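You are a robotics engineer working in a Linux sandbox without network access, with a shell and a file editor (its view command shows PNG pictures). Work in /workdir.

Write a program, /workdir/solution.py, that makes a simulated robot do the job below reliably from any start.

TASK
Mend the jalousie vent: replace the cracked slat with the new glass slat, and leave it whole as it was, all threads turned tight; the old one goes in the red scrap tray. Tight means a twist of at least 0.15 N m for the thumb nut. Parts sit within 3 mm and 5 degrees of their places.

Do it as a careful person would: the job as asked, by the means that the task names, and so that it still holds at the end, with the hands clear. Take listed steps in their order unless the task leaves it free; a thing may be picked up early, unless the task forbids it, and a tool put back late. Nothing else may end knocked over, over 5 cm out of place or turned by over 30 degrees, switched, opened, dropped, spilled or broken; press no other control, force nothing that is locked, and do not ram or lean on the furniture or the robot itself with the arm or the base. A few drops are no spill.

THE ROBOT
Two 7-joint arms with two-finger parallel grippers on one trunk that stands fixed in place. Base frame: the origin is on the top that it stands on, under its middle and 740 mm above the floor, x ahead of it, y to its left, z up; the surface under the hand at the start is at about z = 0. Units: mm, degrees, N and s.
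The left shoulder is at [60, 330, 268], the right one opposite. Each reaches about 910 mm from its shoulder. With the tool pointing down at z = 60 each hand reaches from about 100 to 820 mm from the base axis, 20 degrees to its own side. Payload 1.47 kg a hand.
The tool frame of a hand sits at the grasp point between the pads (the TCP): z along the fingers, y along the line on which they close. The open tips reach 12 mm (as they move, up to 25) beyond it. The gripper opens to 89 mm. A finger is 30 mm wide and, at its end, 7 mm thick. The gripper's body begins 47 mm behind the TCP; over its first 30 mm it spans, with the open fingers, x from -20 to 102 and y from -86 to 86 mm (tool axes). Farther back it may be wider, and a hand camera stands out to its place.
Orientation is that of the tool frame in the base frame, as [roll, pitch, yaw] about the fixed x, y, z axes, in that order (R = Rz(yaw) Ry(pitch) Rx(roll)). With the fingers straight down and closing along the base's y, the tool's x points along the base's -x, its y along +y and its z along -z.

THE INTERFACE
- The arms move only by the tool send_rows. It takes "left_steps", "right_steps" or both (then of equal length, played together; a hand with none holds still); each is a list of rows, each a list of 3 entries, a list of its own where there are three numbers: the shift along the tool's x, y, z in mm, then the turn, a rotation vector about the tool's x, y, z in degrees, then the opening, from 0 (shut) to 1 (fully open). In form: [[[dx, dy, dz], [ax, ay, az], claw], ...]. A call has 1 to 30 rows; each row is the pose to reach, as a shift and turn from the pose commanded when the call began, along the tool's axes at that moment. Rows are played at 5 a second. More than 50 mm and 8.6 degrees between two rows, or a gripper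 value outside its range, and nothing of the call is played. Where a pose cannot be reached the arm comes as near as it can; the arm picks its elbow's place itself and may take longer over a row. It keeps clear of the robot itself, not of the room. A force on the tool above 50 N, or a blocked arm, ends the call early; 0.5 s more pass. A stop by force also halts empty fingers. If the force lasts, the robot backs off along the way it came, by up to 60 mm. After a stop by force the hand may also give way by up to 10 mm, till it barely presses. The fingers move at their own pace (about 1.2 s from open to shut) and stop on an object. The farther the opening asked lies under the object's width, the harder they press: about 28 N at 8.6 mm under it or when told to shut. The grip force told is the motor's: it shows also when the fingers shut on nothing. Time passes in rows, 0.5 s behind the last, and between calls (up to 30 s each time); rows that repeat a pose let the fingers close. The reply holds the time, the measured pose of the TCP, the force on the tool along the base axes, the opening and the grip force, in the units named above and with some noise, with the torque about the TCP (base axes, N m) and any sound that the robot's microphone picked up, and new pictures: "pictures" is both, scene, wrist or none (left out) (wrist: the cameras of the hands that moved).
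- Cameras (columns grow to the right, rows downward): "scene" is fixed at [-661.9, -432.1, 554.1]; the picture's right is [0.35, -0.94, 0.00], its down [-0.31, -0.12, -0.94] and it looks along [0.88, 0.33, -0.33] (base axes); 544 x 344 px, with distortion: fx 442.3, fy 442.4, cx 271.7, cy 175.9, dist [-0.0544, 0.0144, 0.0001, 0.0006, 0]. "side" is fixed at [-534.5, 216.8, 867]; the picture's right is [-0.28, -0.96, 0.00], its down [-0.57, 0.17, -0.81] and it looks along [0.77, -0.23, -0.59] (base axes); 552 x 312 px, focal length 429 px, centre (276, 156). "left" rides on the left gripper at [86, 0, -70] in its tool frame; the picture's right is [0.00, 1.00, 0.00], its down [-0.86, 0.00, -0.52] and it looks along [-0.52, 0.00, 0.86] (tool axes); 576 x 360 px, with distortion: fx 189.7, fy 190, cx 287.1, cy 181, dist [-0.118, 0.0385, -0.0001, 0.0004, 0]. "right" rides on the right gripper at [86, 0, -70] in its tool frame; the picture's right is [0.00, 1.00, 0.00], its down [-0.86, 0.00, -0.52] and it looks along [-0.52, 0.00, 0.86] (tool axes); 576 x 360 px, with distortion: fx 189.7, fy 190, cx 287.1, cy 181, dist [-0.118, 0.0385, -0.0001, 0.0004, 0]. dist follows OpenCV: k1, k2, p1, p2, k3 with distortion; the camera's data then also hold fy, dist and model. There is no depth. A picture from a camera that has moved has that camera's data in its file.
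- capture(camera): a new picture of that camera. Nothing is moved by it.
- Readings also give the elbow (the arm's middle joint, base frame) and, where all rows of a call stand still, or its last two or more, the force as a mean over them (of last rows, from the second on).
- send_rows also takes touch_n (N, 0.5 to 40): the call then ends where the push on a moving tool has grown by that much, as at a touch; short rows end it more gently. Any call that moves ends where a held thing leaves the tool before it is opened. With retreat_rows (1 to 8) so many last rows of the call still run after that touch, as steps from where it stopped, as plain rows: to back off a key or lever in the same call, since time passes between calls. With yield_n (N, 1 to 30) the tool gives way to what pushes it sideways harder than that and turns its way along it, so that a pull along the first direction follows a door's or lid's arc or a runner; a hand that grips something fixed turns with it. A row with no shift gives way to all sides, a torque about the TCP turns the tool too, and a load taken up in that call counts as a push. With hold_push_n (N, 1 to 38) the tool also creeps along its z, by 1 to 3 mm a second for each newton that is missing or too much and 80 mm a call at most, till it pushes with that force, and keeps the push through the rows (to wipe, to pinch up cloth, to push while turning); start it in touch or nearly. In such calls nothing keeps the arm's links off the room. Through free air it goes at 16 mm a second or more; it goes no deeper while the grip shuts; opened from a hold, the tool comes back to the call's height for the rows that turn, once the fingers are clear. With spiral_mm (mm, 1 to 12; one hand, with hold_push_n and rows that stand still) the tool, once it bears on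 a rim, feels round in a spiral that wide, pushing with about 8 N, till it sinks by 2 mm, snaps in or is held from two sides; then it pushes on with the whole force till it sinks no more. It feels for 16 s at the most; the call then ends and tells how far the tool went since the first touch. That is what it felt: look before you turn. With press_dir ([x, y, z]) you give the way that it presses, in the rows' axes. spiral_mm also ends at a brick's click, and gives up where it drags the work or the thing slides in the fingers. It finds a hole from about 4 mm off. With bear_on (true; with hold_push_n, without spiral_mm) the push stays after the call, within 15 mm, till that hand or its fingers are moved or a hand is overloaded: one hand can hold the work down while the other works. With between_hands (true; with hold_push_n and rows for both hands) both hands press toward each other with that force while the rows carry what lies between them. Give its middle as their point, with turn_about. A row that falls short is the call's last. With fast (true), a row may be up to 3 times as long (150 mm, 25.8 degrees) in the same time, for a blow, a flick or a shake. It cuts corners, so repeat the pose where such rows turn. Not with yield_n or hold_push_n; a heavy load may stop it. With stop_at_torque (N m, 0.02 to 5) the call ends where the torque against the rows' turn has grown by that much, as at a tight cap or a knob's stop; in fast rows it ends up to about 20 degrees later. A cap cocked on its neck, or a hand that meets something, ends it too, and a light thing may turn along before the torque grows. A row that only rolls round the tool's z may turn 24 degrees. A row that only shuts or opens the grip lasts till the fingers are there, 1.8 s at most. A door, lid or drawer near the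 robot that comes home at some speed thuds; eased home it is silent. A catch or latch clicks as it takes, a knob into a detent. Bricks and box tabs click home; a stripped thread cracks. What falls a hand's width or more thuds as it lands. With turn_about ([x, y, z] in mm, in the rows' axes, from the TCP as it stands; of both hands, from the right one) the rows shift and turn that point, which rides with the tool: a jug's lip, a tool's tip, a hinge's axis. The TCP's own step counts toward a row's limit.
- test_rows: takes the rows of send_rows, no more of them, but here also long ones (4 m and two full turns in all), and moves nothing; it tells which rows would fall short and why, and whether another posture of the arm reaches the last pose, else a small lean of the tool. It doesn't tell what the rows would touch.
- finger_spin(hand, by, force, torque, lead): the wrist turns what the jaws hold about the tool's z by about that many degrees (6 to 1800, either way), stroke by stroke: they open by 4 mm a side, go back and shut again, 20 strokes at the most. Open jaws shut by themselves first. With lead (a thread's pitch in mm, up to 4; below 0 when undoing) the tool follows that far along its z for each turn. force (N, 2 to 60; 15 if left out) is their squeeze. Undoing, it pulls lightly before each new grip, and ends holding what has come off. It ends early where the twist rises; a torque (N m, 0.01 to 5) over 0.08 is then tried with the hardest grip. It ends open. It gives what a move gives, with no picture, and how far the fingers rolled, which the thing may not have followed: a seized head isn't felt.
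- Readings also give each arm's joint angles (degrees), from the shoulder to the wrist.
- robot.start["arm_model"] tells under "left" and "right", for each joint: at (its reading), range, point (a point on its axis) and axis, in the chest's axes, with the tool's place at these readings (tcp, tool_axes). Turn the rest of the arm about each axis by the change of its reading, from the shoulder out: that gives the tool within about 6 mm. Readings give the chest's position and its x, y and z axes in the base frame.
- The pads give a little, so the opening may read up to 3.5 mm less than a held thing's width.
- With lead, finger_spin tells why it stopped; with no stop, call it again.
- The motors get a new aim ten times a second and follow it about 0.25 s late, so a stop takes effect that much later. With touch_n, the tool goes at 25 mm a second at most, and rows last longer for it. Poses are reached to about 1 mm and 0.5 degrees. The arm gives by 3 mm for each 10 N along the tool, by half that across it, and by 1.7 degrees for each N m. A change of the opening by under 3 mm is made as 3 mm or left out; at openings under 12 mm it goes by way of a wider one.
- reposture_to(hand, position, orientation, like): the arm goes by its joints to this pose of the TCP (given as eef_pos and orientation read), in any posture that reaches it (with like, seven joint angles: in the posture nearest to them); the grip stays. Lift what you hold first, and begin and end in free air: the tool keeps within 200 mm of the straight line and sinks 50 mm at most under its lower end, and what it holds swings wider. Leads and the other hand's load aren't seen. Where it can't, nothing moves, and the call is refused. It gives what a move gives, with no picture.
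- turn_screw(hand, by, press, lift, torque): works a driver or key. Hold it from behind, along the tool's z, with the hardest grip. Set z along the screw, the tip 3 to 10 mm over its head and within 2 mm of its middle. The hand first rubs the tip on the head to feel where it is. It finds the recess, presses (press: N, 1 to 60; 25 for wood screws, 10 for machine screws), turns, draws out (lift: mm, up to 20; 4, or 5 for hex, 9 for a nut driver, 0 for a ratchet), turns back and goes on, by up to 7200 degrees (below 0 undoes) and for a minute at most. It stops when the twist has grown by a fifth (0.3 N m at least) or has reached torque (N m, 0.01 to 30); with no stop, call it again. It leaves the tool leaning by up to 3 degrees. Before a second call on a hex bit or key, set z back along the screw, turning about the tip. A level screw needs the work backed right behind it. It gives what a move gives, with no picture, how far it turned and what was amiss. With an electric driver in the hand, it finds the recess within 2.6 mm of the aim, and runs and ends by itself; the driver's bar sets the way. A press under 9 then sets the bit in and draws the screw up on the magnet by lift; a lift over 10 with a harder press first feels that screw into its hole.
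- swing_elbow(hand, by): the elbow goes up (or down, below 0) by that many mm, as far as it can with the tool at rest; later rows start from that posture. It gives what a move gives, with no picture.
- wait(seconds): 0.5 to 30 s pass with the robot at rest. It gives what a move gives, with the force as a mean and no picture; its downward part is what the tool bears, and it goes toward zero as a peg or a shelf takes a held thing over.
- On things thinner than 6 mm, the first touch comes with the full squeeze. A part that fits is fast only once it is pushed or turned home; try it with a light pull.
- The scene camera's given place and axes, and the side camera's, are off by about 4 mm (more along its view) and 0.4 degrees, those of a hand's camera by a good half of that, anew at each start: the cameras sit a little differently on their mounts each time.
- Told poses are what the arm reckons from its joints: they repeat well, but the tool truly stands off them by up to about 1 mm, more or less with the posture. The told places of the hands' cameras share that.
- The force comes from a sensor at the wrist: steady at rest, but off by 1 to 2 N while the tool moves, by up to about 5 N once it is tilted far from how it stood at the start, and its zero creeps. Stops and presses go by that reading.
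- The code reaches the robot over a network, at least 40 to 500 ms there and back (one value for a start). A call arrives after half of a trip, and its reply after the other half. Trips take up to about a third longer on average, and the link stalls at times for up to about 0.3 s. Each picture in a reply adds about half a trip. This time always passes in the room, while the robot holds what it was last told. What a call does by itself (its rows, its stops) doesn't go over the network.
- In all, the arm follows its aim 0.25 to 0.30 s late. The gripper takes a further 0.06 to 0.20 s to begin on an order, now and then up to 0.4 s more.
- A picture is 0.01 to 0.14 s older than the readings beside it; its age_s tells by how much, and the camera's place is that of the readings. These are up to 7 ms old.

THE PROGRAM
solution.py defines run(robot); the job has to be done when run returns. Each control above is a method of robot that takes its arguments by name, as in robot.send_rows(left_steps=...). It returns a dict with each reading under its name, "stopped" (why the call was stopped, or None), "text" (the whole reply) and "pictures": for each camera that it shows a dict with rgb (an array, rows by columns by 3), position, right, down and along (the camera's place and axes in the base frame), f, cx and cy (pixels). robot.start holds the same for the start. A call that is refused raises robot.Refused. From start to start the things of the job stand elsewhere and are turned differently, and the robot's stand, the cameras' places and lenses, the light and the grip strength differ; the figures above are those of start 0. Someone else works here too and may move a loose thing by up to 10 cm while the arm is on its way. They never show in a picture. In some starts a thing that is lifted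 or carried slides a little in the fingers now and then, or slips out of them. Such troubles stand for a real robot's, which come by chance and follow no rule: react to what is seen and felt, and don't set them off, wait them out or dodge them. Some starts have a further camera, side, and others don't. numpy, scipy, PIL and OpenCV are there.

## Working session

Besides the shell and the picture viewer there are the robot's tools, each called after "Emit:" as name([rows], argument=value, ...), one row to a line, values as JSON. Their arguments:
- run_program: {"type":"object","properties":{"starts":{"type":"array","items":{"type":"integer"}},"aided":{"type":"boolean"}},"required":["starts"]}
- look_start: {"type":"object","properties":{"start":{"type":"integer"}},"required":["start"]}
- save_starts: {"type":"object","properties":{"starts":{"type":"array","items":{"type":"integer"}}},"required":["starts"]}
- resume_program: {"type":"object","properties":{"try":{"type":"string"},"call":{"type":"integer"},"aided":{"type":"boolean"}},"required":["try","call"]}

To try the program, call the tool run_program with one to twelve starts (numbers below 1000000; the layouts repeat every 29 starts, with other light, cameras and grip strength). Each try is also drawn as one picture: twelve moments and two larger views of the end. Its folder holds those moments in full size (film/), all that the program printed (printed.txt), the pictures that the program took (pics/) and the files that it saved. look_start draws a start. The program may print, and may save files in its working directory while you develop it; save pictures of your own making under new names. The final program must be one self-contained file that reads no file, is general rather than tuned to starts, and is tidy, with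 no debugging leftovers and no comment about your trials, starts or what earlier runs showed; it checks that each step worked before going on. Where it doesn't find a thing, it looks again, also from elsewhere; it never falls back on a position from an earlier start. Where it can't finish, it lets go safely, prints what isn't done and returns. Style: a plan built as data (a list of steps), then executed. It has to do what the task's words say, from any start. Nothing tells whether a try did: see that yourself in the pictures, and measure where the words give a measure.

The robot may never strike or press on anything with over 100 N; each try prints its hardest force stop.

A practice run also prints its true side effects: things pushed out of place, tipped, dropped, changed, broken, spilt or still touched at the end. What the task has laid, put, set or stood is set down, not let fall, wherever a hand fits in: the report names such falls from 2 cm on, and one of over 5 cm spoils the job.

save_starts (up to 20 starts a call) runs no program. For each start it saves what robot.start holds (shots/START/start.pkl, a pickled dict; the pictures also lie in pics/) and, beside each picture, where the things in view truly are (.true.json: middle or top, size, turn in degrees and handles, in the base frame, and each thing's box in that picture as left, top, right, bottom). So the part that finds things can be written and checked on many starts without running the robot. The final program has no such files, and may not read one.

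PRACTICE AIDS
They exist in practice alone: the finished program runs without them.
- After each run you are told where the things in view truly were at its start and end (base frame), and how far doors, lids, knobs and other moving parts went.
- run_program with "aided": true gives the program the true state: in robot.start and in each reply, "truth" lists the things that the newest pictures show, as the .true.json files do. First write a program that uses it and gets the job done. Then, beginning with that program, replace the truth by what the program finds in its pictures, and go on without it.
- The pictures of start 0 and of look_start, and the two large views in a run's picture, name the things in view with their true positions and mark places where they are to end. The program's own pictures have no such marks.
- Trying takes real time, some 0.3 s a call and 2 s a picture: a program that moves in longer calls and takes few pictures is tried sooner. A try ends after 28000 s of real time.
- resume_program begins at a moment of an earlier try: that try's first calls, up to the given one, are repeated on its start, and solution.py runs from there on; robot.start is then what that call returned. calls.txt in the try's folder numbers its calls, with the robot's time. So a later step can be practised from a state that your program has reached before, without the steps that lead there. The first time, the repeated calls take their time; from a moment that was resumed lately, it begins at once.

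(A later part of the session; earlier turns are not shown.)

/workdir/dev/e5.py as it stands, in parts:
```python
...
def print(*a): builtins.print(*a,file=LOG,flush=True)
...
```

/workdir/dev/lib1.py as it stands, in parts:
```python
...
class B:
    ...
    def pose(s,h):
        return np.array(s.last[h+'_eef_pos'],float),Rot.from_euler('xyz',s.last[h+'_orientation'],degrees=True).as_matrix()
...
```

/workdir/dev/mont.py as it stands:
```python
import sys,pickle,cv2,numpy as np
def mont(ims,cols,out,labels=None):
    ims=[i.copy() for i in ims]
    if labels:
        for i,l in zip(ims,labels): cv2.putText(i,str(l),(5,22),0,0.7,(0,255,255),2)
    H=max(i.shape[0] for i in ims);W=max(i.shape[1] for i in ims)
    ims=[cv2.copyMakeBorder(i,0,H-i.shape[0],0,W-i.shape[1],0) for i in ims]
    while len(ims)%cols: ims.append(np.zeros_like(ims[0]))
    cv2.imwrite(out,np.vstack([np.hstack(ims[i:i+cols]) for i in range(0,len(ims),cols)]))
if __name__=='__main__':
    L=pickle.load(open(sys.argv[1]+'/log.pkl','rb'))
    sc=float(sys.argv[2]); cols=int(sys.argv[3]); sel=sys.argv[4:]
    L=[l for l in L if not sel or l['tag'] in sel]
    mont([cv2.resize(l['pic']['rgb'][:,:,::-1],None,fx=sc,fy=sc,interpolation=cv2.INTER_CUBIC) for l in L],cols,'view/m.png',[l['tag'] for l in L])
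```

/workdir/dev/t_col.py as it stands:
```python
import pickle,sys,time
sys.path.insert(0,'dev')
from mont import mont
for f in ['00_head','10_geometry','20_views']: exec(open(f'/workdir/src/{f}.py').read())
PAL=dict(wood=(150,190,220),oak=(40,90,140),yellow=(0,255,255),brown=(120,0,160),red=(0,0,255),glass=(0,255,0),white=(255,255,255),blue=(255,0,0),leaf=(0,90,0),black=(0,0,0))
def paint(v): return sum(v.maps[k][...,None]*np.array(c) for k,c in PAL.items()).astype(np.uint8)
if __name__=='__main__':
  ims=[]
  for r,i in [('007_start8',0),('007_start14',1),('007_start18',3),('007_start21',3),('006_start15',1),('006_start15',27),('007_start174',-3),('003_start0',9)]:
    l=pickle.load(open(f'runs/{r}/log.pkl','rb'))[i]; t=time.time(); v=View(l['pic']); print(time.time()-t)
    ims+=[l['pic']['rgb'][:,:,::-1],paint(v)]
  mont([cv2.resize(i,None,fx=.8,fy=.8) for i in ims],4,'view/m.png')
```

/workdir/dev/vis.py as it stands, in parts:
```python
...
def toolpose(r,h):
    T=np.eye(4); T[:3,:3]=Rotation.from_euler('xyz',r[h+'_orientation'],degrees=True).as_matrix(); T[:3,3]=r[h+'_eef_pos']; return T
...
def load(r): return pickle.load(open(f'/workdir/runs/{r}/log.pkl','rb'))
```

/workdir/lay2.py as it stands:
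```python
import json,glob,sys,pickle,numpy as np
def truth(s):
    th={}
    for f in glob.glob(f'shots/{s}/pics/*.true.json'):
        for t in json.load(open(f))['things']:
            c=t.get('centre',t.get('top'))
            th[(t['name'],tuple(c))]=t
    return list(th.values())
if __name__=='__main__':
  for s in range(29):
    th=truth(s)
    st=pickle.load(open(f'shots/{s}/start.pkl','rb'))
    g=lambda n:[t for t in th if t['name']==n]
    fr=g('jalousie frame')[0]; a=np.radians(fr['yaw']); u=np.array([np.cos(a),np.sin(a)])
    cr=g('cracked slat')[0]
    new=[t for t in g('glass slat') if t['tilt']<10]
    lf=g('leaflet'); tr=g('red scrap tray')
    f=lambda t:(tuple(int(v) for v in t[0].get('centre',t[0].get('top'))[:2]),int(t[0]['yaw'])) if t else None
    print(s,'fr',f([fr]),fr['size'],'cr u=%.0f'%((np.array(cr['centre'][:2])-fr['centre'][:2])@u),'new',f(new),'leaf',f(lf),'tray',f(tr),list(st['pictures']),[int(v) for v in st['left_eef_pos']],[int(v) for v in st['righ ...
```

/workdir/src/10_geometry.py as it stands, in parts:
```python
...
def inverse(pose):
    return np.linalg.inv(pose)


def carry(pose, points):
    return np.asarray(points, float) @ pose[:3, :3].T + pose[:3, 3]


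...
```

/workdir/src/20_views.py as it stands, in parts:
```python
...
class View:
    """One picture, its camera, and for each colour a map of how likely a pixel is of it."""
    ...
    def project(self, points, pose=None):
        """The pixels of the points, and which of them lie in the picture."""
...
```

```bash
cd /workdir; for f in src/*.py; do echo "#### $f"; cat $f; done
```

```text
#### src/00_head.py
"""Mend the jalousie vent: swap the cracked slat for the new one and fasten the keeper bar again."""
import dataclasses
import itertools
import math

import cv2
import numpy as np
from scipy import ndimage
from scipy.spatial.transform import Rotation
#### src/10_geometry.py


# ---------------------------------------------------------------- geometry

UP = np.array([0.0, 0.0, 1.0])


def vec(*values):
    return np.array(values, float)


def unit(v):
    return v / np.linalg.norm(v, axis=-1, keepdims=True)


def wrap(angle, period=360.0):
    return (angle + period / 2) % period - period / 2


def heading(v):
    return math.degrees(math.atan2(v[1], v[0]))


def shift(x=0.0, y=0.0, z=0.0):
    pose = np.eye(4)
    pose[:3, 3] = x, y, z
    return pose


def turn(x=0.0, y=0.0, z=0.0):
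    """The pose that turns by a rotation vector, in degrees."""
    pose = np.eye(4)
    pose[:3, :3] = cv2.Rodrigues(np.radians(vec(x, y, z)))[0]
    return pose


def flat(x, y, yaw, z=0.0):
    return shift(x, y, z) @ turn(z=yaw)


def nudge(six):
    return shift(*six[:3]) @ turn(*six[3:])


def six_of(pose):
    return np.r_[pose[:3, 3], Rotation.from_matrix(pose[:3, :3]).as_rotvec(degrees=True)]


def inverse(pose):
    return np.linalg.inv(pose)


def carry(pose, points):
    return np.asarray(points, float) @ pose[:3, :3].T + pose[:3, 3]


def raised(pose, height):
    return shift(z=height) @ pose


def yaw_of(pose):
    return heading(pose[:3, 0])


def between(start, end, most_mm, most_degrees):
    """Evenly spaced poses on the straight way from start to end, without the start."""
    step = six_of(inverse(start) @ end)
    count = max(1, math.ceil(np.linalg.norm(step[:3]) / most_mm), math.ceil(np.linalg.norm(step[3:]) / most_degrees))
    return [start @ nudge(step * k / count) for k in range(1, count + 1)]


def lattice(xs, ys, zs):
    return np.array(list(itertools.product(np.atleast_1d(xs), np.atleast_1d(ys), np.atleast_1d(zs))), float)


DOWN = turn(x=180)
#### src/20_views.py


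# ---------------------------------------------------------------- pictures

# Colours as log(red / green), log(blue / green) and log(green), told from those of the table's wood.
WOOD = vec(0.12, -0.25, 5.0)
COLOURS = {
    "wood": (0.0, 0.0, -0.1), "oak": (0.12, -0.2, -0.5), "yellow": (0.08, -0.5, 0.0), "brown": (0.19, 0.07, -0.55),
    "red": (0.65, 0.1, -0.8), "glass": (-0.24, 0.11, -0.1), "white": (-0.11, 0.19, 0.1), "blue": (-0.5, 0.6, -0.5),
    "leaf": (-0.3, -0.3, -0.9), "black": (-0.1, 0.2, -1.4)}
COLOUR_SCALE = vec(1.0, 1.0, 0.12)


def sample(image, pixels):
    """The image's values at these pixels, which lie along the last axis."""
    grid = pixels.reshape(len(pixels), -1, 2).astype(np.float32)
    values = cv2.remap(image, grid, None, cv2.INTER_LINEAR, borderMode=cv2.BORDER_REPLICATE)
    return values.reshape(pixels.shape[:-1] + image.shape[2:])


class View:
    """One picture, its camera, and for each colour a map of how likely a pixel is of it."""

    def __init__(self, picture, mount=np.eye(4), hidden_by=None):
        self.rgb = picture["rgb"].astype(np.float32)
        self.told = np.eye(4)
        self.told[:3] = np.column_stack([picture[key] for key in ("right", "down", "along", "position")])
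        self.pose = self.told @ mount
        self.focal = vec(picture["f"], picture.get("fy", picture["f"]))
        self.centre = vec(picture["cx"], picture["cy"])
        self.distortion = picture.get("dist", [0.0] * 5)
        self.hidden_by = hidden_by or Boxes()
        tone = np.log(cv2.GaussianBlur(self.rgb, (0, 0), 0.6) + 8)
        tone = np.stack([tone[..., 0] - tone[..., 1], tone[..., 2] - tone[..., 1], tone[..., 1]], axis=-1)
        some, wood = tone[::4, ::4].reshape(-1, 3), WOOD
        for reach in (0.1, 0.08, 0.06):
            near = some[np.linalg.norm((some - wood) * COLOUR_SCALE, axis=1) < reach]
            wood = np.median(near, axis=0) if len(near) > 100 else wood
        apart = np.stack([np.square((tone - wood - colour) * COLOUR_SCALE).sum(axis=-1) for colour in COLOURS.values()])
        odds = np.exp((apart.min(axis=0) - apart) / 0.01).astype(np.float32)
        self.maps = dict(zip(COLOURS, odds / odds.sum(axis=0)))

    def project(self, points, pose=None):
        """The pixels of the points, and which of them lie in the picture."""
        local = carry(inverse(self.pose if pose is None else pose), points)
        ray = local[..., :2] / np.maximum(local[..., 2:], 1.0)
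        x, y = ray[..., 0], ray[..., 1]
        k1, k2, p1, p2, k3 = self.distortion
        r2 = x * x + y * y
        skew = np.stack([2 * p1 * x * y + p2 * (r2 + 2 * x * x), p1 * (r2 + 2 * y * y) + 2 * p2 * x * y], axis=-1)
        pixels = (ray * (1 + r2 * (k1 + r2 * (k2 + r2 * k3)))[..., None] + skew) * self.focal + self.centre
        inside = np.all((pixels > 3) & (pixels < vec(*self.rgb.shape[1::-1]) - 4), axis=-1)
        return pixels, inside & (local[..., 2] > 10) & (r2 < 5)
#### src/22_shapes.py


# ---------------------------------------------------------------- shapes

class Boxes:
    """A set of boxes, each given by the pose of its middle and its size."""

    def __init__(self, boxes=()):
        self.boxes = list(boxes)

    def __add__(self, other):
        return Boxes(self.boxes + other.boxes)

    def at(self, pose):
        return Boxes((pose @ middle, size) for middle, size in self.boxes)

    def distance(self, points):
        nearest = np.full(points.shape[:-1], 1000.0)
        for middle, size in self.boxes:
            beyond = np.abs(carry(inverse(middle), points)) - np.divide(size, 2)
            nearest = np.minimum(nearest, np.linalg.norm(np.maximum(beyond, 0), axis=-1) + np.minimum(beyond.max(axis=-1), 0))
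        return nearest

    def hide(self, eye, points):
        """Which of the points lie behind a box, seen from the eye."""
        hidden = np.zeros(len(points), bool)
        for middle, size in self.boxes:
            start, half = carry(inverse(middle), eye), np.divide(size, 2) - 0.5
            way = carry(inverse(middle), points) - start + 1e-9
            low, high = (-half - start) / way, (half - start) / way
            enter, leave = np.minimum(low, high).max(axis=1), np.maximum(low, high).min(axis=1)
            hidden |= (enter < leave) & (enter < 1) & (leave > 0)
        return hidden


class Solid:
    """An upright prism of one colour. With top_only, the colour shows on its top face alone."""

    def __init__(self, colour, middle, size, sides=4, top_only=False):
        self.colour, self.middle, self.size, self.top_only = colour, middle, vec(*size), top_only
        angles = np.radians(45 + 360 * np.arange(sides) / sides)
        self.outline = np.c_[np.cos(angles), np.sin(angles), np.zeros(sides)] * self.size / (2 ** 0.5 if sides == 4 else 2)
        self.box = (middle, self.size * (1 if sides == 4 else vec(0.7, 0.7, 1)))

    def edges(self):
        """For points along the edges: the point, the edge's way, the normals of its two faces, and a point within."""
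        top, ways = self.size[2] / 2 * UP, np.roll(self.outline, -1, axis=0) - self.outline
        normals, lines = unit(np.cross(ways, UP)), []
        for i, (corner, way, normal) in enumerate(zip(self.outline, ways, normals)):
            if self.top_only:
                lines += [(corner + top, way, UP, -UP)]
            else:
                lines += [(corner + top, way, UP, normal), (corner - top, way, -UP, normal),
                          (corner - top, 2 * top, normal, normals[i - 1])]
        rows = []
        for start, way, first, second in lines:
            count = math.ceil(np.linalg.norm(way) / np.clip(self.size.max() / 20, 1.5, 4))
            for point in start + way * (np.arange(count)[:, None] + 0.5) / count:
                rows.append((point, unit(way), first, second, point + unit(top * self.top_only - point)))
        rows = np.array(rows) @ self.middle[:3, :3].T
        rows[:, [0, 4]] += self.middle[:3, 3]
        return rows

    def paint(self):
        """Points that show the colour, and points around that don't."""
        level = self.size[2] / 2 * UP * self.top_only
        spans = [np.linspace(-0.5, 0.5, count) * length * (1 - 1 / count)
                 for length in self.size[:2] for count in [int(np.clip(length / 12, 1, 6))]]
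        rim = 0.6 * self.size.max() ** 0.5 + 6
        sides = [vec(-1, 1) * (length / 2 + rim) for length in self.size[:2]]
        around = np.r_[lattice(spans[0], sides[1], 0), lattice(sides[0], spans[1], 0)]
        return carry(self.middle, lattice(*spans, 0) + level), carry(self.middle, around + level)


class Shape:
    """A thing as the cameras see it. It looks the same again when turned about z by its period."""

    def __init__(self, solids, period=360):
        self.solids, self.period = solids, period
        self.boxes = Boxes(solid.box for solid in solids)
        edges = [solid.edges() for solid in solids]
        self.edges = np.concatenate(edges)
        self.edge_colours = np.repeat([solid.colour for solid in solids], [len(rows) for rows in edges])
#### src/24_fit.py


# ---------------------------------------------------------------- finding shapes in pictures

ON_TABLE = vec(15, 15, 0, 0, 0, 8)
MOUNT_SPREAD = vec(2.5, 2.5, 3.5, 0.3, 0.3, 0.3)


def evidence(views, colour, points):
    """For each point, the share of the views onto it that show the colour there."""
    shown, count = np.zeros(len(points)), np.zeros(len(points))
    for view in views:
        pixels, seen = view.project(points)
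        seen[seen] = ~view.hidden_by.hide(view.pose[:3, 3], points[seen])
        columns, rows = np.rint(pixels[seen]).astype(int).T
        shown[seen] += view.maps[colour][rows, columns]
        count += seen
    return shown / np.maximum(count, 1 + 0.25 * (len(views) > 2))


def search(shape, views, low, high, step, count, blocked=Boxes()):
    """The likeliest places of a shape that stands on the table, between two corners, with their scores."""
    pad = math.ceil((np.linalg.norm(shape.edges[:, 0, :2], axis=1).max() + 30) / step)
    xs, ys = (np.arange(-pad, math.ceil((b - a) / step) + pad) * step + a for a, b in zip(low, high))
    layers, marks = {}, []
    for solid in shape.solids:
        share = 1 / sum(other.colour == solid.colour for other in shape.solids) / len(set(shape.edge_colours))
        for points, sign in zip(solid.paint(), (1.0, -0.7)):
            for point in points:
                key = solid.colour, step * round(point[2] / step)
                if key not in layers:
                    layers[key] = evidence(views, key[0], lattice(xs, ys, key[1])).reshape(len(xs), -1).astype(np.float32)
                marks.append((layers[key], point, sign * share / len(points)))
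    yaws = np.linspace(0, shape.period, max(1, round(shape.period * pad / 80)), endpoint=False)
    scores = np.zeros((len(yaws), len(xs) - 2 * pad, len(ys) - 2 * pad), np.float32)
    for score, yaw in zip(scores, yaws):
        cells = pad + np.rint(carry(turn(z=yaw), [mark[1] for mark in marks])[:, :2] / step).astype(int)
        for (layer, _, weight), (i, j) in zip(marks, cells):
            score += np.float32(weight) * layer[i:i + score.shape[0], j:j + score.shape[1]]
    scores[:, blocked.distance(lattice(xs[pad:-pad], ys[pad:-pad], 20)).reshape(scores.shape[1:]) < 0] = -1
    peaks = np.argwhere(scores == ndimage.maximum_filter(scores, (9, 7, 7), mode=("wrap", "nearest", "nearest")))
    peaks = peaks[np.argsort(-scores[tuple(peaks.T)])[:count]]
    return [(flat(xs[i + pad], ys[j + pad], yaws[k]), float(scores[k, i, j])) for k, i, j in peaks]


def match_edges(shape, pose, view, camera, hidden_by, reach):
    """Looks across each visible edge of the shape, up to reach pixels, for the picture's edge of that colour."""
    eye, edges = carry(inverse(pose), camera[:3, 3]), shape.edges
    facing = np.einsum("nfk,nk->nf", edges[:, 2:4], eye - edges[:, 0]) > 0
    pixels, seen = view.project(carry(pose, edges[:, 0]), camera)
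    seen &= facing[:, 0] != facing[:, 1]
    seen[seen] = ~(shape.boxes.at(pose) + view.hidden_by + hidden_by).hide(camera[:3, 3], carry(pose, edges[seen, 0]))
    edges, pixels, colours = edges[seen], pixels[seen], shape.edge_colours[seen]
    if not len(edges):
        return np.zeros((0, 3)), np.zeros((0, 2)), np.zeros((0, 2)), np.zeros(0)
    along = view.project(carry(pose, edges[:, 0] + edges[:, 1]), camera)[0] - pixels
    outward = unit(along[:, ::-1] * (1, -1) + 1e-9)
    outward *= np.sign(np.sum(outward * (pixels - view.project(carry(pose, edges[:, 4]), camera)[0]), axis=1))[:, None]
    offsets = np.arange(-reach - 2, reach + 2.1, 0.5)
    line = pixels[:, None] + offsets[:, None] * outward[:, None]
    strip = [line + side * outward[:, None, ::-1] * (1, -1) for side in (-1, 0, 1)]
    rgb = np.mean([sample(view.rgb, row) for row in strip], axis=0)
    colour = np.zeros(line.shape[:2])
    for name in set(colours):
        colour[colours == name] = sample(view.maps[name], line[colours == name])
    steep = np.linalg.norm(rgb[:, 5:-3] - rgb[:, 3:-5], axis=2) + 1e-6
    ends = np.clip(colour[:, :-8] - colour[:, 8:], 0, 1)
    best = np.clip(np.argmax(steep * ends * np.exp(-0.5 * (offsets[4:-4] / reach) ** 2), axis=1), 2, steep.shape[1] - 3)
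    rows, near = np.arange(len(best))[:, None], best[:, None] + np.arange(-2, 3)
    crest = np.maximum(steep[rows, near] - 0.6 * steep[rows, near].max(axis=1, keepdims=True), 0)
    offset = np.sum(crest * offsets[4:-4][near], axis=1) / crest.sum(axis=1)
    weight = np.clip(2 * ends[rows[:, 0], best] - 0.5, 0, 1) * np.clip(steep[rows[:, 0], best] / 12, 0, 1)
    return edges[:, 0], pixels + offset[:, None] * outward, outward, weight * np.clip(np.linalg.norm(along, axis=1) * 2, 0, 1) ** 0.5


@dataclasses.dataclass
class Fit:
    pose: np.ndarray
    mount: np.ndarray
    support: float
    agreeing: float
    doubt: np.ndarray


def fit(shape, pose, views, spread=ON_TABLE, reaches=(10, 6, 3, 2), hidden_by=Boxes(), with_mount=False):
    """Lays the shape's edges onto those in the views. spread tells how far off each of the pose's six values may be."""
    spread = np.r_[spread, MOUNT_SPREAD * with_mount]
    free, values = spread > 0, np.zeros(12)

    def unpack(scaled):
        values[free] = scaled * spread[free]
        return pose @ nudge(values[:6]), nudge(values[6:])

    def misses(scaled):
        place, mount = unpack(scaled)
        return np.concatenate([np.sum((view.project(carry(place, points), view.pose @ mount)[0] - found) * outward, axis=1)
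                               for view, (points, found, outward, _) in zip(views, matches)])

    scaled = np.zeros(free.sum())
    for reach in reaches:
        place, mount = unpack(scaled)
        matches = [match_edges(shape, place, view, view.pose @ mount, hidden_by, reach) for view in views]
        weights = np.concatenate([match[3] for match in matches])
        for tolerance in reach * vec(0.6, 0.3, 0.2, 0.2):
            miss = misses(scaled)
            slopes = np.column_stack([(misses(scaled + 1e-4 * axis) - miss) / 1e-4 for axis in np.eye(len(scaled))])
            trust = weights / (1 + (miss / tolerance) ** 2) ** 2
            normal = slopes.T @ (slopes * trust[:, None]) + np.eye(len(scaled))
            scaled = scaled - np.linalg.solve(normal, slopes.T @ (miss * trust) + scaled)
    agreeing = float(np.sum(weights * (np.abs(misses(scaled)) < 0.5 * reaches[-1])))
    doubt = np.zeros(12)
    doubt[free] = np.sqrt(np.diag(np.linalg.inv(normal))) * spread[free]
    return Fit(*unpack(scaled), agreeing / max(len(weights), 1), agreeing, doubt[:6])
#### src/30_arm.py


# ---------------------------------------------------------------- the arms

HANDS = ("left", "right")
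OTHER = {"left": "right", "right": "left"}
OUTWARD = {"left": 1.0, "right": -1.0}

# Balls that cover the upright right arm: link, then x, y, z from the shoulder, then the radius.
ARM_BALLS = np.array([
    (0, 0, 0, -258, 66), (0, 0, 0, -188, 50), (0, 0, 0, -118, 50), (1, 0, 0, -58, 52), (1, 0, 0, 0, 56),
    (2, 0, 80, 0, 58), (2, 0, 72, 72, 54), (2, 0, 25, 142, 52), (3, 0, 0, 212, 48), (3, 40, 0, 282, 54),
    (4, 52, -85, 293, 52), (4, 10, -75, 347, 50), (4, -25, -15, 392, 48), (4, -25, 0, 452, 44),
    (5, -25, 0, 512, 44), (5, -25, 0, 572, 44), (5, -25, -25, 635, 44), (6, -50, 20, 635, 44),
    (6, -101, 0, 627, 46), (6, -101, 0, 702, 42)], float)
# Balls that cover the gripper's body and its camera, in the tool frame.
HAND_BALLS = np.array([
    (0, 0, -140, 42), (0, 0, -100, 44), (0, 28, -82, 30), (0, -28, -82, 30), (86, 0, -72, 20), (55, 0, -110, 16),
    (-40, 0, -105, 26)], float)
FOOT = 5
FOREARM = 13


class Arm:
    """The kinematics of one arm. All methods work on many postures at once."""

    def __init__(self, start, hand):
        model = start["arm_model"][hand]
        chest, tool = np.eye(4), np.eye(4)
        chest[:3, :3], chest[:3, 3] = np.transpose(start["chest axes"]), start["chest position"]
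        tool[:3, :3], tool[:3, 3] = np.transpose(model["tool_axes"]), model["tcp"]
        self.side = OUTWARD[hand]
        self.limits = np.array(model["range"])
        self.set_joints(carry(chest, model["point"]), unit(np.array(model["axis"]) @ chest[:3, :3].T))
        upright = self.links(-np.array([model["at"]]))[0]
        self.tool = upright[7] @ chest @ tool
        self.set_joints(*self.joint_lines(upright))
        self.shoulder = vec(*self.points[0, :2], self.points[1, 2])
        self.ball_links = np.r_[ARM_BALLS[:, 0].astype(int), [7] * len(HAND_BALLS)]
        self.ball_points = np.r_[self.shoulder + ARM_BALLS[:, 1:4] * (1, -self.side, 1), carry(self.tool, HAND_BALLS[:, :3])]
        self.ball_radii = np.r_[ARM_BALLS[:, 4], HAND_BALLS[:, 3]]

    def set_joints(self, points, axes):
        self.points, self.axes = points, axes
        self.twists = np.zeros((7, 4, 4))
        self.twists[:, :3, :3] = np.cross(np.eye(3), axes[:, None])
        self.twists[:, :3, 3] = np.cross(points, axes)

    def joint_lines(self, links):
        turns = links[..., :7, :3, :3]
        return (turns @ self.points[..., None])[..., 0] + links[..., :7, :3, 3], (turns @ self.axes[..., None])[..., 0]

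    def links(self, joints):
        angle = np.radians(joints)[..., None, None]
        links = np.tile(np.eye(4), (len(joints), 8, 1, 1))
        links[:, 1:] += np.sin(angle) * self.twists + (1 - np.cos(angle)) * (self.twists @ self.twists)
        for i in range(2, 8):
            links[:, i] = links[:, i - 1] @ links[:, i]
        return links

    def poses(self, joints):
        return self.links(joints)[:, 7] @ self.tool

    def follow(self, joints, poses, rounds):
        """Moves toward the poses with the least joint motion, as the robot does. Also gives the miss."""
        for done in range(rounds + 1):
            links = self.links(joints)
            tool = links[:, 7] @ self.tool
            spin = 0.5 * np.cross(tool[:, :3, :3], poses[..., :3, :3], axisa=-2, axisb=-2).sum(axis=1)
            error = np.concatenate([(poses[..., :3, 3] - tool[:, :3, 3]) / 300, spin], axis=1)
            if done == rounds:
                flipped = np.sum(tool[:, :3, :3] * poses[..., :3, :3], axis=(1, 2)) < 2
                return joints, 300 * np.linalg.norm(error, axis=1) + 1000 * flipped
            points, axes = self.joint_lines(links)
            moves = np.concatenate([np.cross(axes, tool[:, None, :3, 3] - points) / 300, axes], axis=2)
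            step = np.degrees(moves @ np.linalg.solve(moves.transpose(0, 2, 1) @ moves + 1e-3 * np.eye(6), error[..., None]))[..., 0]
            joints = joints + step / np.maximum(1, np.abs(step).max(axis=1, keepdims=True) / 20)

    def postures(self, poses):
        """Several postures for each pose, with the elbow in different places. Gives them and their poses' numbers."""
        swings = vec(-75, -50, -25, 0, 25, 50, 75)
        number, swing = np.repeat(np.arange(len(poses)), len(swings)), np.tile(swings, len(poses))
        wrist = poses[number, :3, 3] - 247 * poses[number, :3, 2] - self.shoulder
        joints = np.tile(vec(0, 20, 0, 105, 0, 55, 0), (len(number), 1))
        joints[:, 0] = self.axes[0, 2] * (np.degrees(np.arctan2(wrist[:, 1], wrist[:, 0])) + 0.7 * swing)
        joints[:, 2] = -self.axes[2, 2] * swing
        now, wanted = self.poses(joints), poses[number]
        roll = np.sum(np.cross(now[:, :3, 0], wanted[:, :3, 0]) * wanted[:, :3, 2], axis=1)
        joints[:, 6] = self.axes[6, 2] * np.degrees(np.arctan2(roll, np.sum(now[:, :3, 0] * wanted[:, :3, 0], axis=1)))
        joints, miss = self.follow(joints, wanted, 14)
        return wrap(joints[miss < 0.5]), number[miss < 0.5]

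    def balls(self, joints):
        links = self.links(joints)[:, self.ball_links]
        return (links[..., :3, :3] @ self.ball_points[..., None])[..., 0] + links[..., :3, 3]
```

```bash
cd /workdir; for s in 29 87; do echo "=== $s"; grep -E "^(==|touch|spiral|   at)" runs/008_start$s/log.txt | sed -E 's/ e \[[^]]*\] \[[^]]*\]//; s/ M \[.*//; s/ over.*//' | awk '{printf "%s | ", $0; if ($1=="at") print ""}' | cut -c1-230; done; cat dev/e5.py | head -80
```

```text
=== 29
== (2, 0) | touch t85/153 [289.3, -64.4, 133.0] F [-0.2, 0.1, -0.1] | spiral t88/164 [286.5, -64.8, 124.3] F [0.5, 0.9, 0.5] |    at [-0.3 -0.3 -1.6] | 
== (0, 2) | touch t93/174 [287.4, -62.4, 132.3] F [-0.2, 0.3, 0.1] | spiral t99/189 [285.3, -66.6, 124.2] F [0.4, 0.7, 0.4] |    at [-1.5 -2.1 -1.7] | 
== (-2, 0) | touch t104/198 [284.8, -64.2, 132.4] F [-0.3, -0.2, 0.4] | spiral t112/217 [283.5, -68.5, 124.3] F [0.2, 0.5, 0.4] |    at [-3.3 -4.  -1.6] | 
== (0, -2) | touch t117/226 [286.8, -66.1, 132.1] F [-0.4, -0.4, 0.5] | spiral t124/246 [289.9, -62.9, 126.5] F [0.1, 0.6, 0.4] |    at [3.1 1.6 0.6] | 
== (3, 0) | touch t129/257 [290.9, -63.9, 129.5] F [0.6, 0.6, -1.0] |    at [4.1 0.6 3.6] | 
== (0, 3) | touch t134/267 [285.9, -61.7, 131.7] F [-0.2, -0.2, 0.3] | spiral t138/277 [285.6, -59.9, 126.5] F [-0.2, 0.0, 0.4] |    at [-1.2  4.6  0.6] | 
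== (-2.5, -2.5) | touch t143/288 [284.2, -67.4, 131.7] F [0.0, -0.1, 0.3] | spiral t149/303 [282.3, -70.2, 123.5] F [0.2, 0.3, 0.5] |    at [-4.5 -5.7 -2.4] | 
=== 87
== (0, 0, 0) | touch t190/330 [416.4, -4.8, 116.3] F [0.0, -0.3, -0.1] |    at [-1.2  0.2  9.5] | 
== (1, 0, 0) | touch t197/340 [416.9, -4.6, 116.2] F [0.0, -0.2, -0.1] |    at [-0.7  0.2  9.4] | 
== (0, 1, 0) | touch t203/350 [416.1, -4.0, 115.9] F [0.3, -0.6, -0.2] |    at [-1.2  1.1  9.1] | 
== (-1.5, 0, 0) | touch t208/358 [415.5, -4.6, 132.6] F [1.3, 0.1, 0.6] | spiral t212/367 [416.7, -4.7, 106.6] F [-0.2, -0.7, 1.2] |    at [-0.9  0.2 -0.2] | 
== (0, -1.5, 0) | touch t218/378 [418.0, -5.9, 126.3] F [0.1, -0.2, 0.0] |    at [-0.2 -1.4 19.5] | 
== (2, 2, 0) | touch t222/386 [419.0, -1.7, 132.2] F [0.4, -0.1, 1.2] | spiral t229/401 [416.9, -5.1, 105.6] F [-0.3, -0.6, 1.9] |    at [-0.9 -0.3 -1.2] | 
== (0, 0, 0.4) | touch t235/411 [417.8, -3.4, 128.8] F [0.3, -0.3, 0.0] | spiral t239/419 [416.9, -4.6, 105.1] F [-0.3, -0.7, 0.9] |    at [-0.7  0.2 -1.7] | 
== (0, 0, -0.7) | touch t246/431 [417.6, -3.9, 116.8] F [0.0, -0.4, -0.3] |    at [ 0.2  0.5 10. ] | 
== (1, -1, 1) | touch t251/440 [418.8, -5.3, 130.6] F [0.4, -0.4, -0.2] | spiral t255/449 [419.1, -4.9, 118.5] F [0.3, -0.4, 1.0] |    at [ 1.2 -1.  11.7] | 
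== (-3, 0, 0) | touch t259/458 [414.5, -6.3, 137.8] F [-0.2, -0.5, 0.7] | spiral t265/471 [416.6, -5.0, 104.1] F [0.2, -0.4, 1.5] |    at [-1.1 -0.  -2.7] | 
import os,sys,builtins
LOG=open('log.txt','w')
def print(*a): builtins.print(*a,file=LOG,flush=True)
NS={}
for f in ['00_head','10_geometry','30_arm']: exec(open(f'/workdir/src/{f}.py').read(),NS)
def run(robot):
    n=int(os.getcwd().split('start')[-1])
    b=B(robot); h='right'
    if n%29: return repost(robot,b)
    mode=n//29
    tr=robot.start['truth']
    nuts=sorted([A(*t['centre']) for t in tr if t['name']=='thumb nut'],key=lambda p:p[0])
    c=(nuts[0]+nuts[1])/2; c[2]=0; d=nuts[1]-nuts[0]; yaw=math.degrees(math.atan2(d[1],d[0])); F=rz(yaw)
    P=lambda u,v,z:c+F@A(u,v,z)
    repost(robot,b,True)
    up=A(0,0,1)
    spots=[A(300,-200,0),A(370,-300,0)]
    def stroke(turn,lead,g,tag='',**kw):
        n=math.ceil(abs(turn)/24)
        rows=[[[0,0,0],[0,0,0],g/89]]+[[[0,0,lead*turn*k/n/360],[0,0,turn*k/n],g/89] for k in range(1,n+1)]
        return b.raw(h,rows,tag,**kw)
    def back(turn,tag=''):
        n=math.ceil(abs(turn)/24)
        b.raw(h,[[[0,0,0],[0,0,0],36/89]]+[[[0,0,0],[0,0,turn*k/n],36/89] for k in range(1,n+1)],tag)
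    def still(tag,**kw):
        g=b.grip[h]/89; rep=b.raw(h,[[[0,0,0],[0,0,0],g]]*2,tag,**kw); print('   TEXT',rep['stopped']); return rep
    for i,u in enumerate((-145,145)):
        b.go(h,P(u,0,180),down(40),g=50)
        b.go(h,P(u,0,120),tag='at'); back(132)
        for k in range(9):
            stroke(-264,1,20,'st' if k in(0,8) else '')
            if k<8: back(264)
        p0,R0=b.pose(h)
        b.go(h,b.cmd[h][0]+up*15,touch_n=5,step=3,tag='pull'); b.snap(h,'off')
        if mode<3:
            offs=[[(0,0),(0.5,0),(0,0.5),(-1,0),(0,-1),(1.5,0),(0,1.5),(-1.5,-1.5)],[(2,0),(0,2),(-2,0),(0,-2),(3,0),(0,3),(-2.5,-2.5)],[(1,1),(-1,1),(1,-1),(2,2),(-3,0),(0,-3),(4,0)]][mode]
            for o in offs:
                q=p0+A(*o,0); b.go(h,q+up*14,R0,hold=2,tag='== %s over'%(o,)); b.snap(h,'over%s'%(o,))
                b.go(h,q+up*1,touch_n=3,step=1.5,tag='touch')
                if b.pose(h)[0][2]>p0[2]+4:
                    still('spiral',hold_push_n=8 if mode else 4,spiral_mm=5 if mode else 3)
                print('   at',(b.pose(h)[0]-p0).round(1)); tru(b.snap(h,'in%s'%(o,)),'thumb nut','jalousie frame')
                b.go(h,b.pose(h)[0]+up*14,step=5,tag='up')
            return
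        b.go(h,b.cmd[h][0]+up*30,down(35))
        b.go(h,spots[i]+up*170); b.go(h,spots[i]+up*36); b.go(h,spots[i]+up*22,touch_n=3,step=3,tag='set')
        b.go(h,g=45); b.go(h,spots[i]+up*170)
    b.go(h,P(0,0,150),down(yaw),g=40); b.snap(h,'bar_a')
    ug=0 if mode!=4 else 60
    b.go(h,P(ug,0,140)); b.go(h,P(ug,0,108),touch_n=4,tag='bar'); b.go(h,g=10,tag='grip'); b.snap(h,'bar_g')
    p0,R0=b.pose(h)
    b.go(h,p0+up*36,step=5,tag='lift'); b.snap(h,'bar_up')
    if mode<5:
        for o in [(0,0,0),(1,0,0),(0,1,0),(-1.5,0,0),(0,-1.5,0),(2,2,0),(0,0,0.4),(0,0,-0.7),(1,-1,1),(-3,0,0)]:
            q=p0+F@A(o[0],o[1],0); b.go(h,q+up*32,rz(o[2])@R0,hold=2,tag='== %s over'%(o,)); b.snap(h,'over%s'%(o,))
            b.go(h,q+up*10,touch_n=3,step=2,tag='touch')
            if b.pose(h)[0][2]>p0[2]+20:
                still('spiral',hold_push_n=6,spiral_mm=4)
            print('   at',(F.T@(b.pose(h)[0]-p0)).round(1)); tru(b.snap(h,'in%s'%(o,)),'keeper bar','jalousie frame')
            b.go(h,A(*b.pose(h)[0][:2],p0[2]+34),step=5,tag='up')
        return
    b.go(h,P(0,0,170))
    bs=P(40,-150,0)
    b.go(h,bs+up*170); b.go(h,bs+up*36); b.go(h,bs+up*22,touch_n=3,step=3,tag='set'); b.go(h,g=40); b.snap(h,'bar_set'); b.go(h,bs+up*170)
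    Rs=F@ry(31); zs=Rs[:,2]; cs=P(28.8,0,44.3)
    al=20
    Rg=Rs@down(90)@ry(-al)
    print(robot.test_rows(right_steps=[[[0,0,0],[0,0,0],0.5]])['text'][:50])
    b.go(h,cs+zs*90,Rg,g=16,tag='hover'); b.snap(h,'sl_a')
    b.go(h,cs+zs*43,touch_n=4,step=5,tag='sl'); b.snap(h,'sl_b'); b.go(h,g=0,tag='grip'); b.snap(h,'sl_g')
    p0,R0=b.pose(h)
    b.go(h,p0+zs*55,step=8,tag='out'); tru(b.snap(h,'sl_out'),'cracked slat','jalousie frame')
    for o in ([(0,0),(1,0),(2,0),(3,0),(4,0),(-1,0),(-2,0),(-3,0),(-4,0),(-5,0)] if mode==5 else [(0,1.5),(0,-1.5),(0,3),(0,-3),(0,4.5),(0,-4.5),(0,6)]):
        q=p0+Rs@A(o[0],o[1],0); b.go(h,q+zs*55,R0,hold=2,tag='== %s over'%(o,))
        b.go(h,q-zs*4,touch_n=3,step=4,tag='touch')
        print('   at',(Rs.T@(b.pose(h)[0]-p0)).round(1)); tru(b.snap(h,'in%s'%(o,)),'cracked slat','jalousie frame')
        b.go(h,q+zs*55,step=10)
    b.go(h,P(40,-260,200)); b.go(h,P(40,-260,100),F@down(90)); b.go(h,P(40,-260,75),touch_n=3,step=3); b.go(h,g=40); b.go(h,P(40,-260,200))
    for k,(p,R) in enumerate([(cs+zs*55,Rs@down(90)),(cs+zs*55+F@A(0,-25,0),Rs@down(90)),(P(40,-20,125),F@down(90)),(P(-60,0,150),F@down(0)),(P(0,50,130),F@down(0)),(cs+zs*70,Rs@down(-90))]):
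        b.go(h,p+up*40,R,g=89); b.go(h,p,hold=2,tag='slot'); b.snap(h,'slot%d'%k); b.go(h,p+up*40)
```

```bash
cd /workdir; cat dev/vis.py; python3 lay2.py | cut -c1-200
```

```text
import pickle,sys,time,glob,os
sys.path.insert(0,'/workdir/dev'); sys.path.insert(0,'/workdir')
from mont import mont
from lay2 import truth
for f in ['00_head','10_geometry','20_views','22_shapes','24_fit']: exec(open(f'/workdir/src/{f}.py').read())
np.set_printoptions(precision=2,suppress=True,linewidth=170)
def toolpose(r,h):
    T=np.eye(4); T[:3,:3]=Rotation.from_euler('xyz',r[h+'_orientation'],degrees=True).as_matrix(); T[:3,3]=r[h+'_eef_pos']; return T
def gripper_boxes(gap):
    tip=25-13*np.clip((gap-45)/44,0,1)**2
    B=[(shift(0,0,-78),(78,130,64))]
    for s in(-1,1):
        B+=[(shift(0,s*(gap/2+8),tip-30),(34,20,63)),(shift(0,s*(gap/4+32),tip-70),(38,gap/2+30,48))]
    return Boxes(B)
def logview(l,mount=np.eye(4)):
    h=l['cam']
    hb=gripper_boxes(l['read'][h+'_finger_gap']).at(toolpose(l['read'],h)) if h in('left','right') else None
    return View(l['pic'],mount,hb)
def draw(v,items,mount=np.eye(4),sc=2,reach=2,hb=Boxes()):
    im=cv2.resize(v.rgb[:,:,::-1].astype(np.uint8),None,fx=sc,fy=sc,interpolation=cv2.INTER_CUBIC)
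    for shape,pose in items:
        pts,found,out,w=match_edges(shape,pose,v,v.pose@mount,hb,reach)
        px=v.project(carry(pose,pts),v.pose@mount)[0]
        for p,f,o,ww in zip(px,found,out,w):
            c=(0,255,0) if ww>.3 and abs((p-f)@o)<1 else (0,0,255) if ww>.3 else (255,0,255)
            cv2.circle(im,tuple(np.rint(((p+.5)*sc-.5)*16).astype(int)),16,c,-1,cv2.LINE_AA,4)
    return im
def load(r): return pickle.load(open(f'/workdir/runs/{r}/log.pkl','rb'))
0 fr ((419, -4), 24) [320.0, 180.0, 106.0] cr u=29 new ((145, -6), -5) leaf ((590, 310), 1) tray ((708, -91), 5) ['scene', 'right', 'left', 'side'] [436, 154, 272] [424, -185, 268] []
1 fr ((491, -16), -10) [320.0, 180.0, 106.0] cr u=29 new ((205, -60), 34) leaf ((551, 236), 3) tray ((890, 70), 30) ['scene', 'right', 'left', 'side'] [414, 204, 309] [549, -329, 309] []
2 fr ((437, -142), -39) [320.0, 180.0, 106.0] cr u=29 new ((223, -28), -35) leaf ((625, 40), -38) tray ((759, -334), -39) ['scene', 'right', 'left', 'side'] [389, 38, 332] [346, -307, 333] []
3 fr ((305, -164), -60) [320.0, 180.0, 106.0] cr u=29 new ((150, 34), -42) leaf ((553, -61), -45) tray ((572, -539), -79) ['scene', 'right', 'left', 'side'] [462, -24, 341] [438, -480, 367] []
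4 fr ((554, -101), -8) [320.0, 180.0, 106.0] cr u=29 new ((246, -72), -5) leaf ((446, 296), -5) tray ((871, 157), 6) ['scene', 'right', 'left', 'side'] [519, 116, 325] [665, -330, 215] []
5 fr ((419, -171), -56) [320.0, 180.0, 106.0] cr u=29 new ((121, 81), 28) leaf ((480, 189), 12) tray ((797, -93), -28) ['scene', 'right', 'left', 'side'] [385, 69, 362] [665, -330, 216] []
6 fr ((473, -148), -16) [320.0, 180.0, 106.0] cr u=29 new ((173, 84), -22) leaf ((504, 163), 4) tray ((827, -26), 11) ['scene', 'right', 'left', 'side'] [316, 46, 371] [665, -329, 216] []
7 fr ((489, -53), -39) [320.0, 180.0, 106.0] cr u=29 new ((173, -27), -12) leaf ((481, 330), -1) tray ((807, 185), -18) ['scene', 'right', 'left', 'side'] [358, 158, 316] [410, -214, 322] []
8 fr ((209, -184), -70) [320.0, 180.0, 106.0] cr u=29 new ((115, 123), -32) leaf ((521, -44), -30) tray ((470, -468), -59) ['scene', 'right', 'left', 'side'] [316, -47, 367] [408, -500, 355] []
9 fr ((389, -187), -36) [320.0, 180.0, 106.0] cr u=29 new ((173, -47), -33) leaf ((551, 15), -44) tray ((692, -393), -66) ['scene', 'right', 'left', 'side'] [462, -12, 325] [375, -425, 369] []
10 fr ((439, -31), -53) [320.0, 180.0, 106.0] cr u=29 new ((166, -11), -26) leaf ((377, 316), -5) tray ((735, 146), 16) ['scene', 'right', 'left', 'side'] [432, 165, 297] [549, -330, 298] []
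11 fr ((302, 193), -31) [320.0, 180.0, 106.0] cr u=29 new ((326, 430), -121) leaf ((646, 151), -102) tray ((464, -277), -125) ['scene', 'right', 'left', 'side'] [392, 392, 281] [462, 16, 306] []
12 fr ((328, -150), -68) [320.0, 180.0, 106.0] cr u=29 new ((134, 4), -54) leaf ((487, 195), -49) tray ((587, -352), -35) ['scene', 'right', 'left', 'side'] [462, -6, 361] [347, -350, 335] []
13 fr ((494, 3), -27) [320.0, 180.0, 106.0] cr u=30 new ((179, 86), 3) leaf ((546, 328), 4) tray ((853, 166), 3) ['scene', 'right', 'left', 'side'] [351, 172, 346] [366, -139, 320] []
14 fr ((453, -86), -34) [320.0, 180.0, 106.0] cr u=29 new ((57, 159), 28) leaf ((402, 298), -15) tray ((784, 64), 12) ['scene', 'right', 'left', 'side'] [454, 89, 274] [434, -330, 274] []
15 fr ((452, 4), 14) [320.0, 180.0, 106.0] cr u=29 new ((202, 93), 10) leaf ((486, 310), -6) tray ((776, 42), 177) ['scene', 'right', 'left', 'side'] [422, 188, 292] [549, -330, 292] []
16 fr ((517, -89), 36) [320.0, 180.0, 106.0] cr u=29 new ((259, -38), -9) leaf ((479, 323), -2) tray ((910, 147), -36) ['scene', 'right', 'left', 'side'] [373, 117, 320] [410, -213, 294] []
17 fr ((383, -306), -23) [320.0, 180.0, 106.0] cr u=29 new ((187, -31), -31) leaf ((544, 22), -43) tray ((654, -466), -54) ['scene', 'right', 'left', 'side'] [490, -29, 297] [374, -519, 339] []
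18 fr ((374, -17), 5) [320.0, 180.0, 106.0] cr u=29 new ((135, 11), -23) leaf ((431, 112), -165) tray ((784, 128), -9) ['scene', 'right', 'left', 'side'] [433, 163, 273] [360, -154, 369] []
19 fr ((275, 207), -76) [320.0, 180.0, 106.0] cr u=29 new ((251, 518), -126) leaf ((618, 180), -90) tray ((291, -231), -104) ['scene', 'right', 'left', 'side'] [463, 477, 295] [387, 55, 336] []
20 fr ((269, -152), -94) [320.0, 180.0, 106.0] cr u=29 new ((61, 131), -61) leaf ((582, 55), -41) tray ((577, -332), -13) ['scene', 'right', 'left', 'side'] [316, -48, 372] [373, -489, 372] []
21 fr ((642, -34), 66) [320.0, 180.0, 106.0] cr u=29 new ((195, -77), -24) leaf ((629, 326), -5) tray ((873, 4), 3) ['scene', 'right', 'left', 'side'] [355, 163, 355] [425, -247, 275] []
22 fr ((379, -154), -34) [320.0, 180.0, 106.0] cr u=29 new ((164, 81), -59) leaf ((588, 32), -42) tray ((606, -483), -67) ['scene', 'right', 'left', 'side'] [389, -39, 331] [385, -471, 301] []
23 fr ((390, -175), -64) [320.0, 180.0, 106.0] cr u=29 new ((196, 65), -75) leaf ((594, 29), -39) tray ((636, -478), -8) ['scene', 'right', 'left', 'side'] [462, -23, 288] [438, -447, 267] []
24 fr ((468, -82), 25) [320.0, 180.0, 106.0] cr u=29 new ((211, 59), 18) leaf ((510, 266), -19) tray ((884, 169), -13) ['scene', 'right', 'left', 'side'] [431, 167, 285] [385, -256, 307] []
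25 fr ((513, -67), -33) [320.0, 180.0, 106.0] cr u=30 new ((219, -47), -31) leaf ((567, 299), -11) tray ((817, 12), -8) ['scene', 'right', 'left', 'side'] [370, 127, 361] [398, -236, 277] []
26 fr ((464, 1), 45) [320.0, 180.0, 106.0] cr u=30 new ((207, 94), -33) leaf ((617, 308), -2) tray ((885, -65), -23) ['scene', 'right', 'left', 'side'] [367, 136, 345] [350, -175, 349] []
27 fr ((592, -13), -34) [320.0, 180.0, 106.0] cr u=30 new ((283, 173), 31) leaf ((606, 281), 1) tray ((881, 31), -8) ['scene', 'right', 'left', 'side'] [365, 142, 312] [356, -162, 356] []
28 fr ((529, -68), -32) [320.0, 180.0, 106.0] cr u=29 new ((216, 38), -28) leaf ((626, 324), -6) tray ((845, 54), 11) ['scene', 'right', 'left', 'side'] [374, 114, 363] [418, -197, 308] []
```

```bash
cd /workdir
grep -n "Solid" dev/t_dims*.py dev/t_col.py | cut -c1-260; grep -n -B6 -A6 "stop_at_torque" dev/e3.py dev/e4.py | cut -c1-170 | head -50
python3 - <<'E'
import sys; sys.path.insert(0,'dev')
from vis import *
L=load('008_start1'); print([l['tag'] for l in L])
ims=[]
for l in L:
    if l['tag'] in('g45','g28','g6','x16') and l['cam']=='left':
        v=View(l['pic']); T=toolpose(l['read'],'right'); sc=4
        im=cv2.resize(l['pic']['rgb'][:,:,::-1],None,fx=sc,fy=sc,interpolation=cv2.INTER_CUBIC)
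        P=lambda p: tuple(np.rint((v.project(carry(T,[p]))[0][0]+.5)*sc).astype(int))
        ax=1 if l['tag'][0]=='g' else 0
        for a in range(-100,101,20):
            pts=[P([0,a,z] if ax else [a,0,z]) for z in range(-140,41,10)]; cv2.polylines(im,[np.array(pts)],False,(0,0,255) if a==0 else (0,200,0),1)
        for z in range(-140,41,20):
            pts=[P([0,a,z] if ax else [a,0,z]) for a in range(-100,101,10)]; cv2.polylines(im,[np.array(pts)],False,(0,0,255) if z==0 else (0,200,0),1)
        c=P([0,0,-45]); x0=max(0,c[0]-330); y0=max(0,c[1]-330); im=im[y0:y0+660,x0:x0+660]; ims.append(cv2.resize(im,(560,560)))
        print(l['tag'],carry(inverse(T),v.pose[:3,3]))
cv2.imwrite('view/m.png',np.vstack([np.hstack(ims[:2]),np.hstack(ims[2:4])]))
E
```

```text
dev/t_dims.py:5:        S+=[Solid('white',shift(0,s*(vo+vi)/2,zr/2),(2*ul,vo-vi,zr),top_only=True),Solid('white',shift(s*(ue+ui)/2,0,ze/2),(ue-ui,2*ve,ze),top_only=True)]
dev/t_dims.py:6:    S+=[Solid('glass',shift(su+sp*(k-2),0,sz)@turn(y=st-90),(sh,sl,6)) for k in slats]
dev/t_dims.py:7:    if bar: S+=[Solid('brown',shift(z=bz),(bl,bw,bh))]
dev/t_dims.py:8:    if nuts: S+=[Solid('yellow',shift(u,0,nz),(nd,nd,nh),20) for u in(-nu,nu)]
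dev/t_dims2.py:6:    return Shape([Solid('white',shift(0,y0,0)@turn(x=t)@shift(y=l/2),(w,l,3)),Solid('white',shift(0,by,2),(bw,bl,4))])
dev/t_dims2.py:10:def tray(a,b,h): return Shape([Solid('red',shift(z=h/2),(a,b,h))])
dev/e4.py-61-    for i,u in enumerate((-145,145)):
dev/e4.py-62-        b.go(h,spots[i]+up*170,down(35),g=45); b.go(h,spots[i]+up*28); b.go(h,g=20,tag='grip'); b.go(h,spots[i]+up*170)
dev/e4.py-63-        b.go(h,P(u,0,170),down(-60)); b.go(h,P(u,0,142),down(-60),hold=2); b.snap(h,'n%d_over'%i)
dev/e4.py-64-        b.go(h,P(u,0,120),touch_n=3,step=2,tag='nut on'); tru(b.snap(h,'n%d_on'%i),'thumb nut')
dev/e4.py-65-        b.raw(h,[[[0,0,0],[0,0,37/2*k],20/89] for k in (1,2)])
dev/e4.py-66-        for k in range(11):
dev/e4.py:67:            rep=stroke(264,1,20,'st',stop_at_torque=0.2)
dev/e4.py-68-            tru(b.snap(h,'n%d_t'%i),'thumb nut','jalousie frame') if k in (0,1,7,8,9,10) else 0
dev/e4.py-69-            if rep['stopped']: break
dev/e4.py-70-            back(-264)
dev/e4.py-71-        b.wait(h,0.5,'w'); b.go(h,g=45,tag='open'); b.go(h,P(u,0,170),tag='up')
dev/e4.py-72-    b.go(h,P(0,0,250),down(35)); b.snap(h,'end')
['park', 'park', 'g89', 'g45', 'g28', 'g16', 'g6', 'x16', 'x89', 'y16', 'y89']
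g45 [ 295.09   -0.7  -180.91]
g28 [ 294.99   -0.7  -180.91]
g6 [ 294.99   -0.6  -181.01]
x16 [  -1.43 -296.03 -178.56]
```

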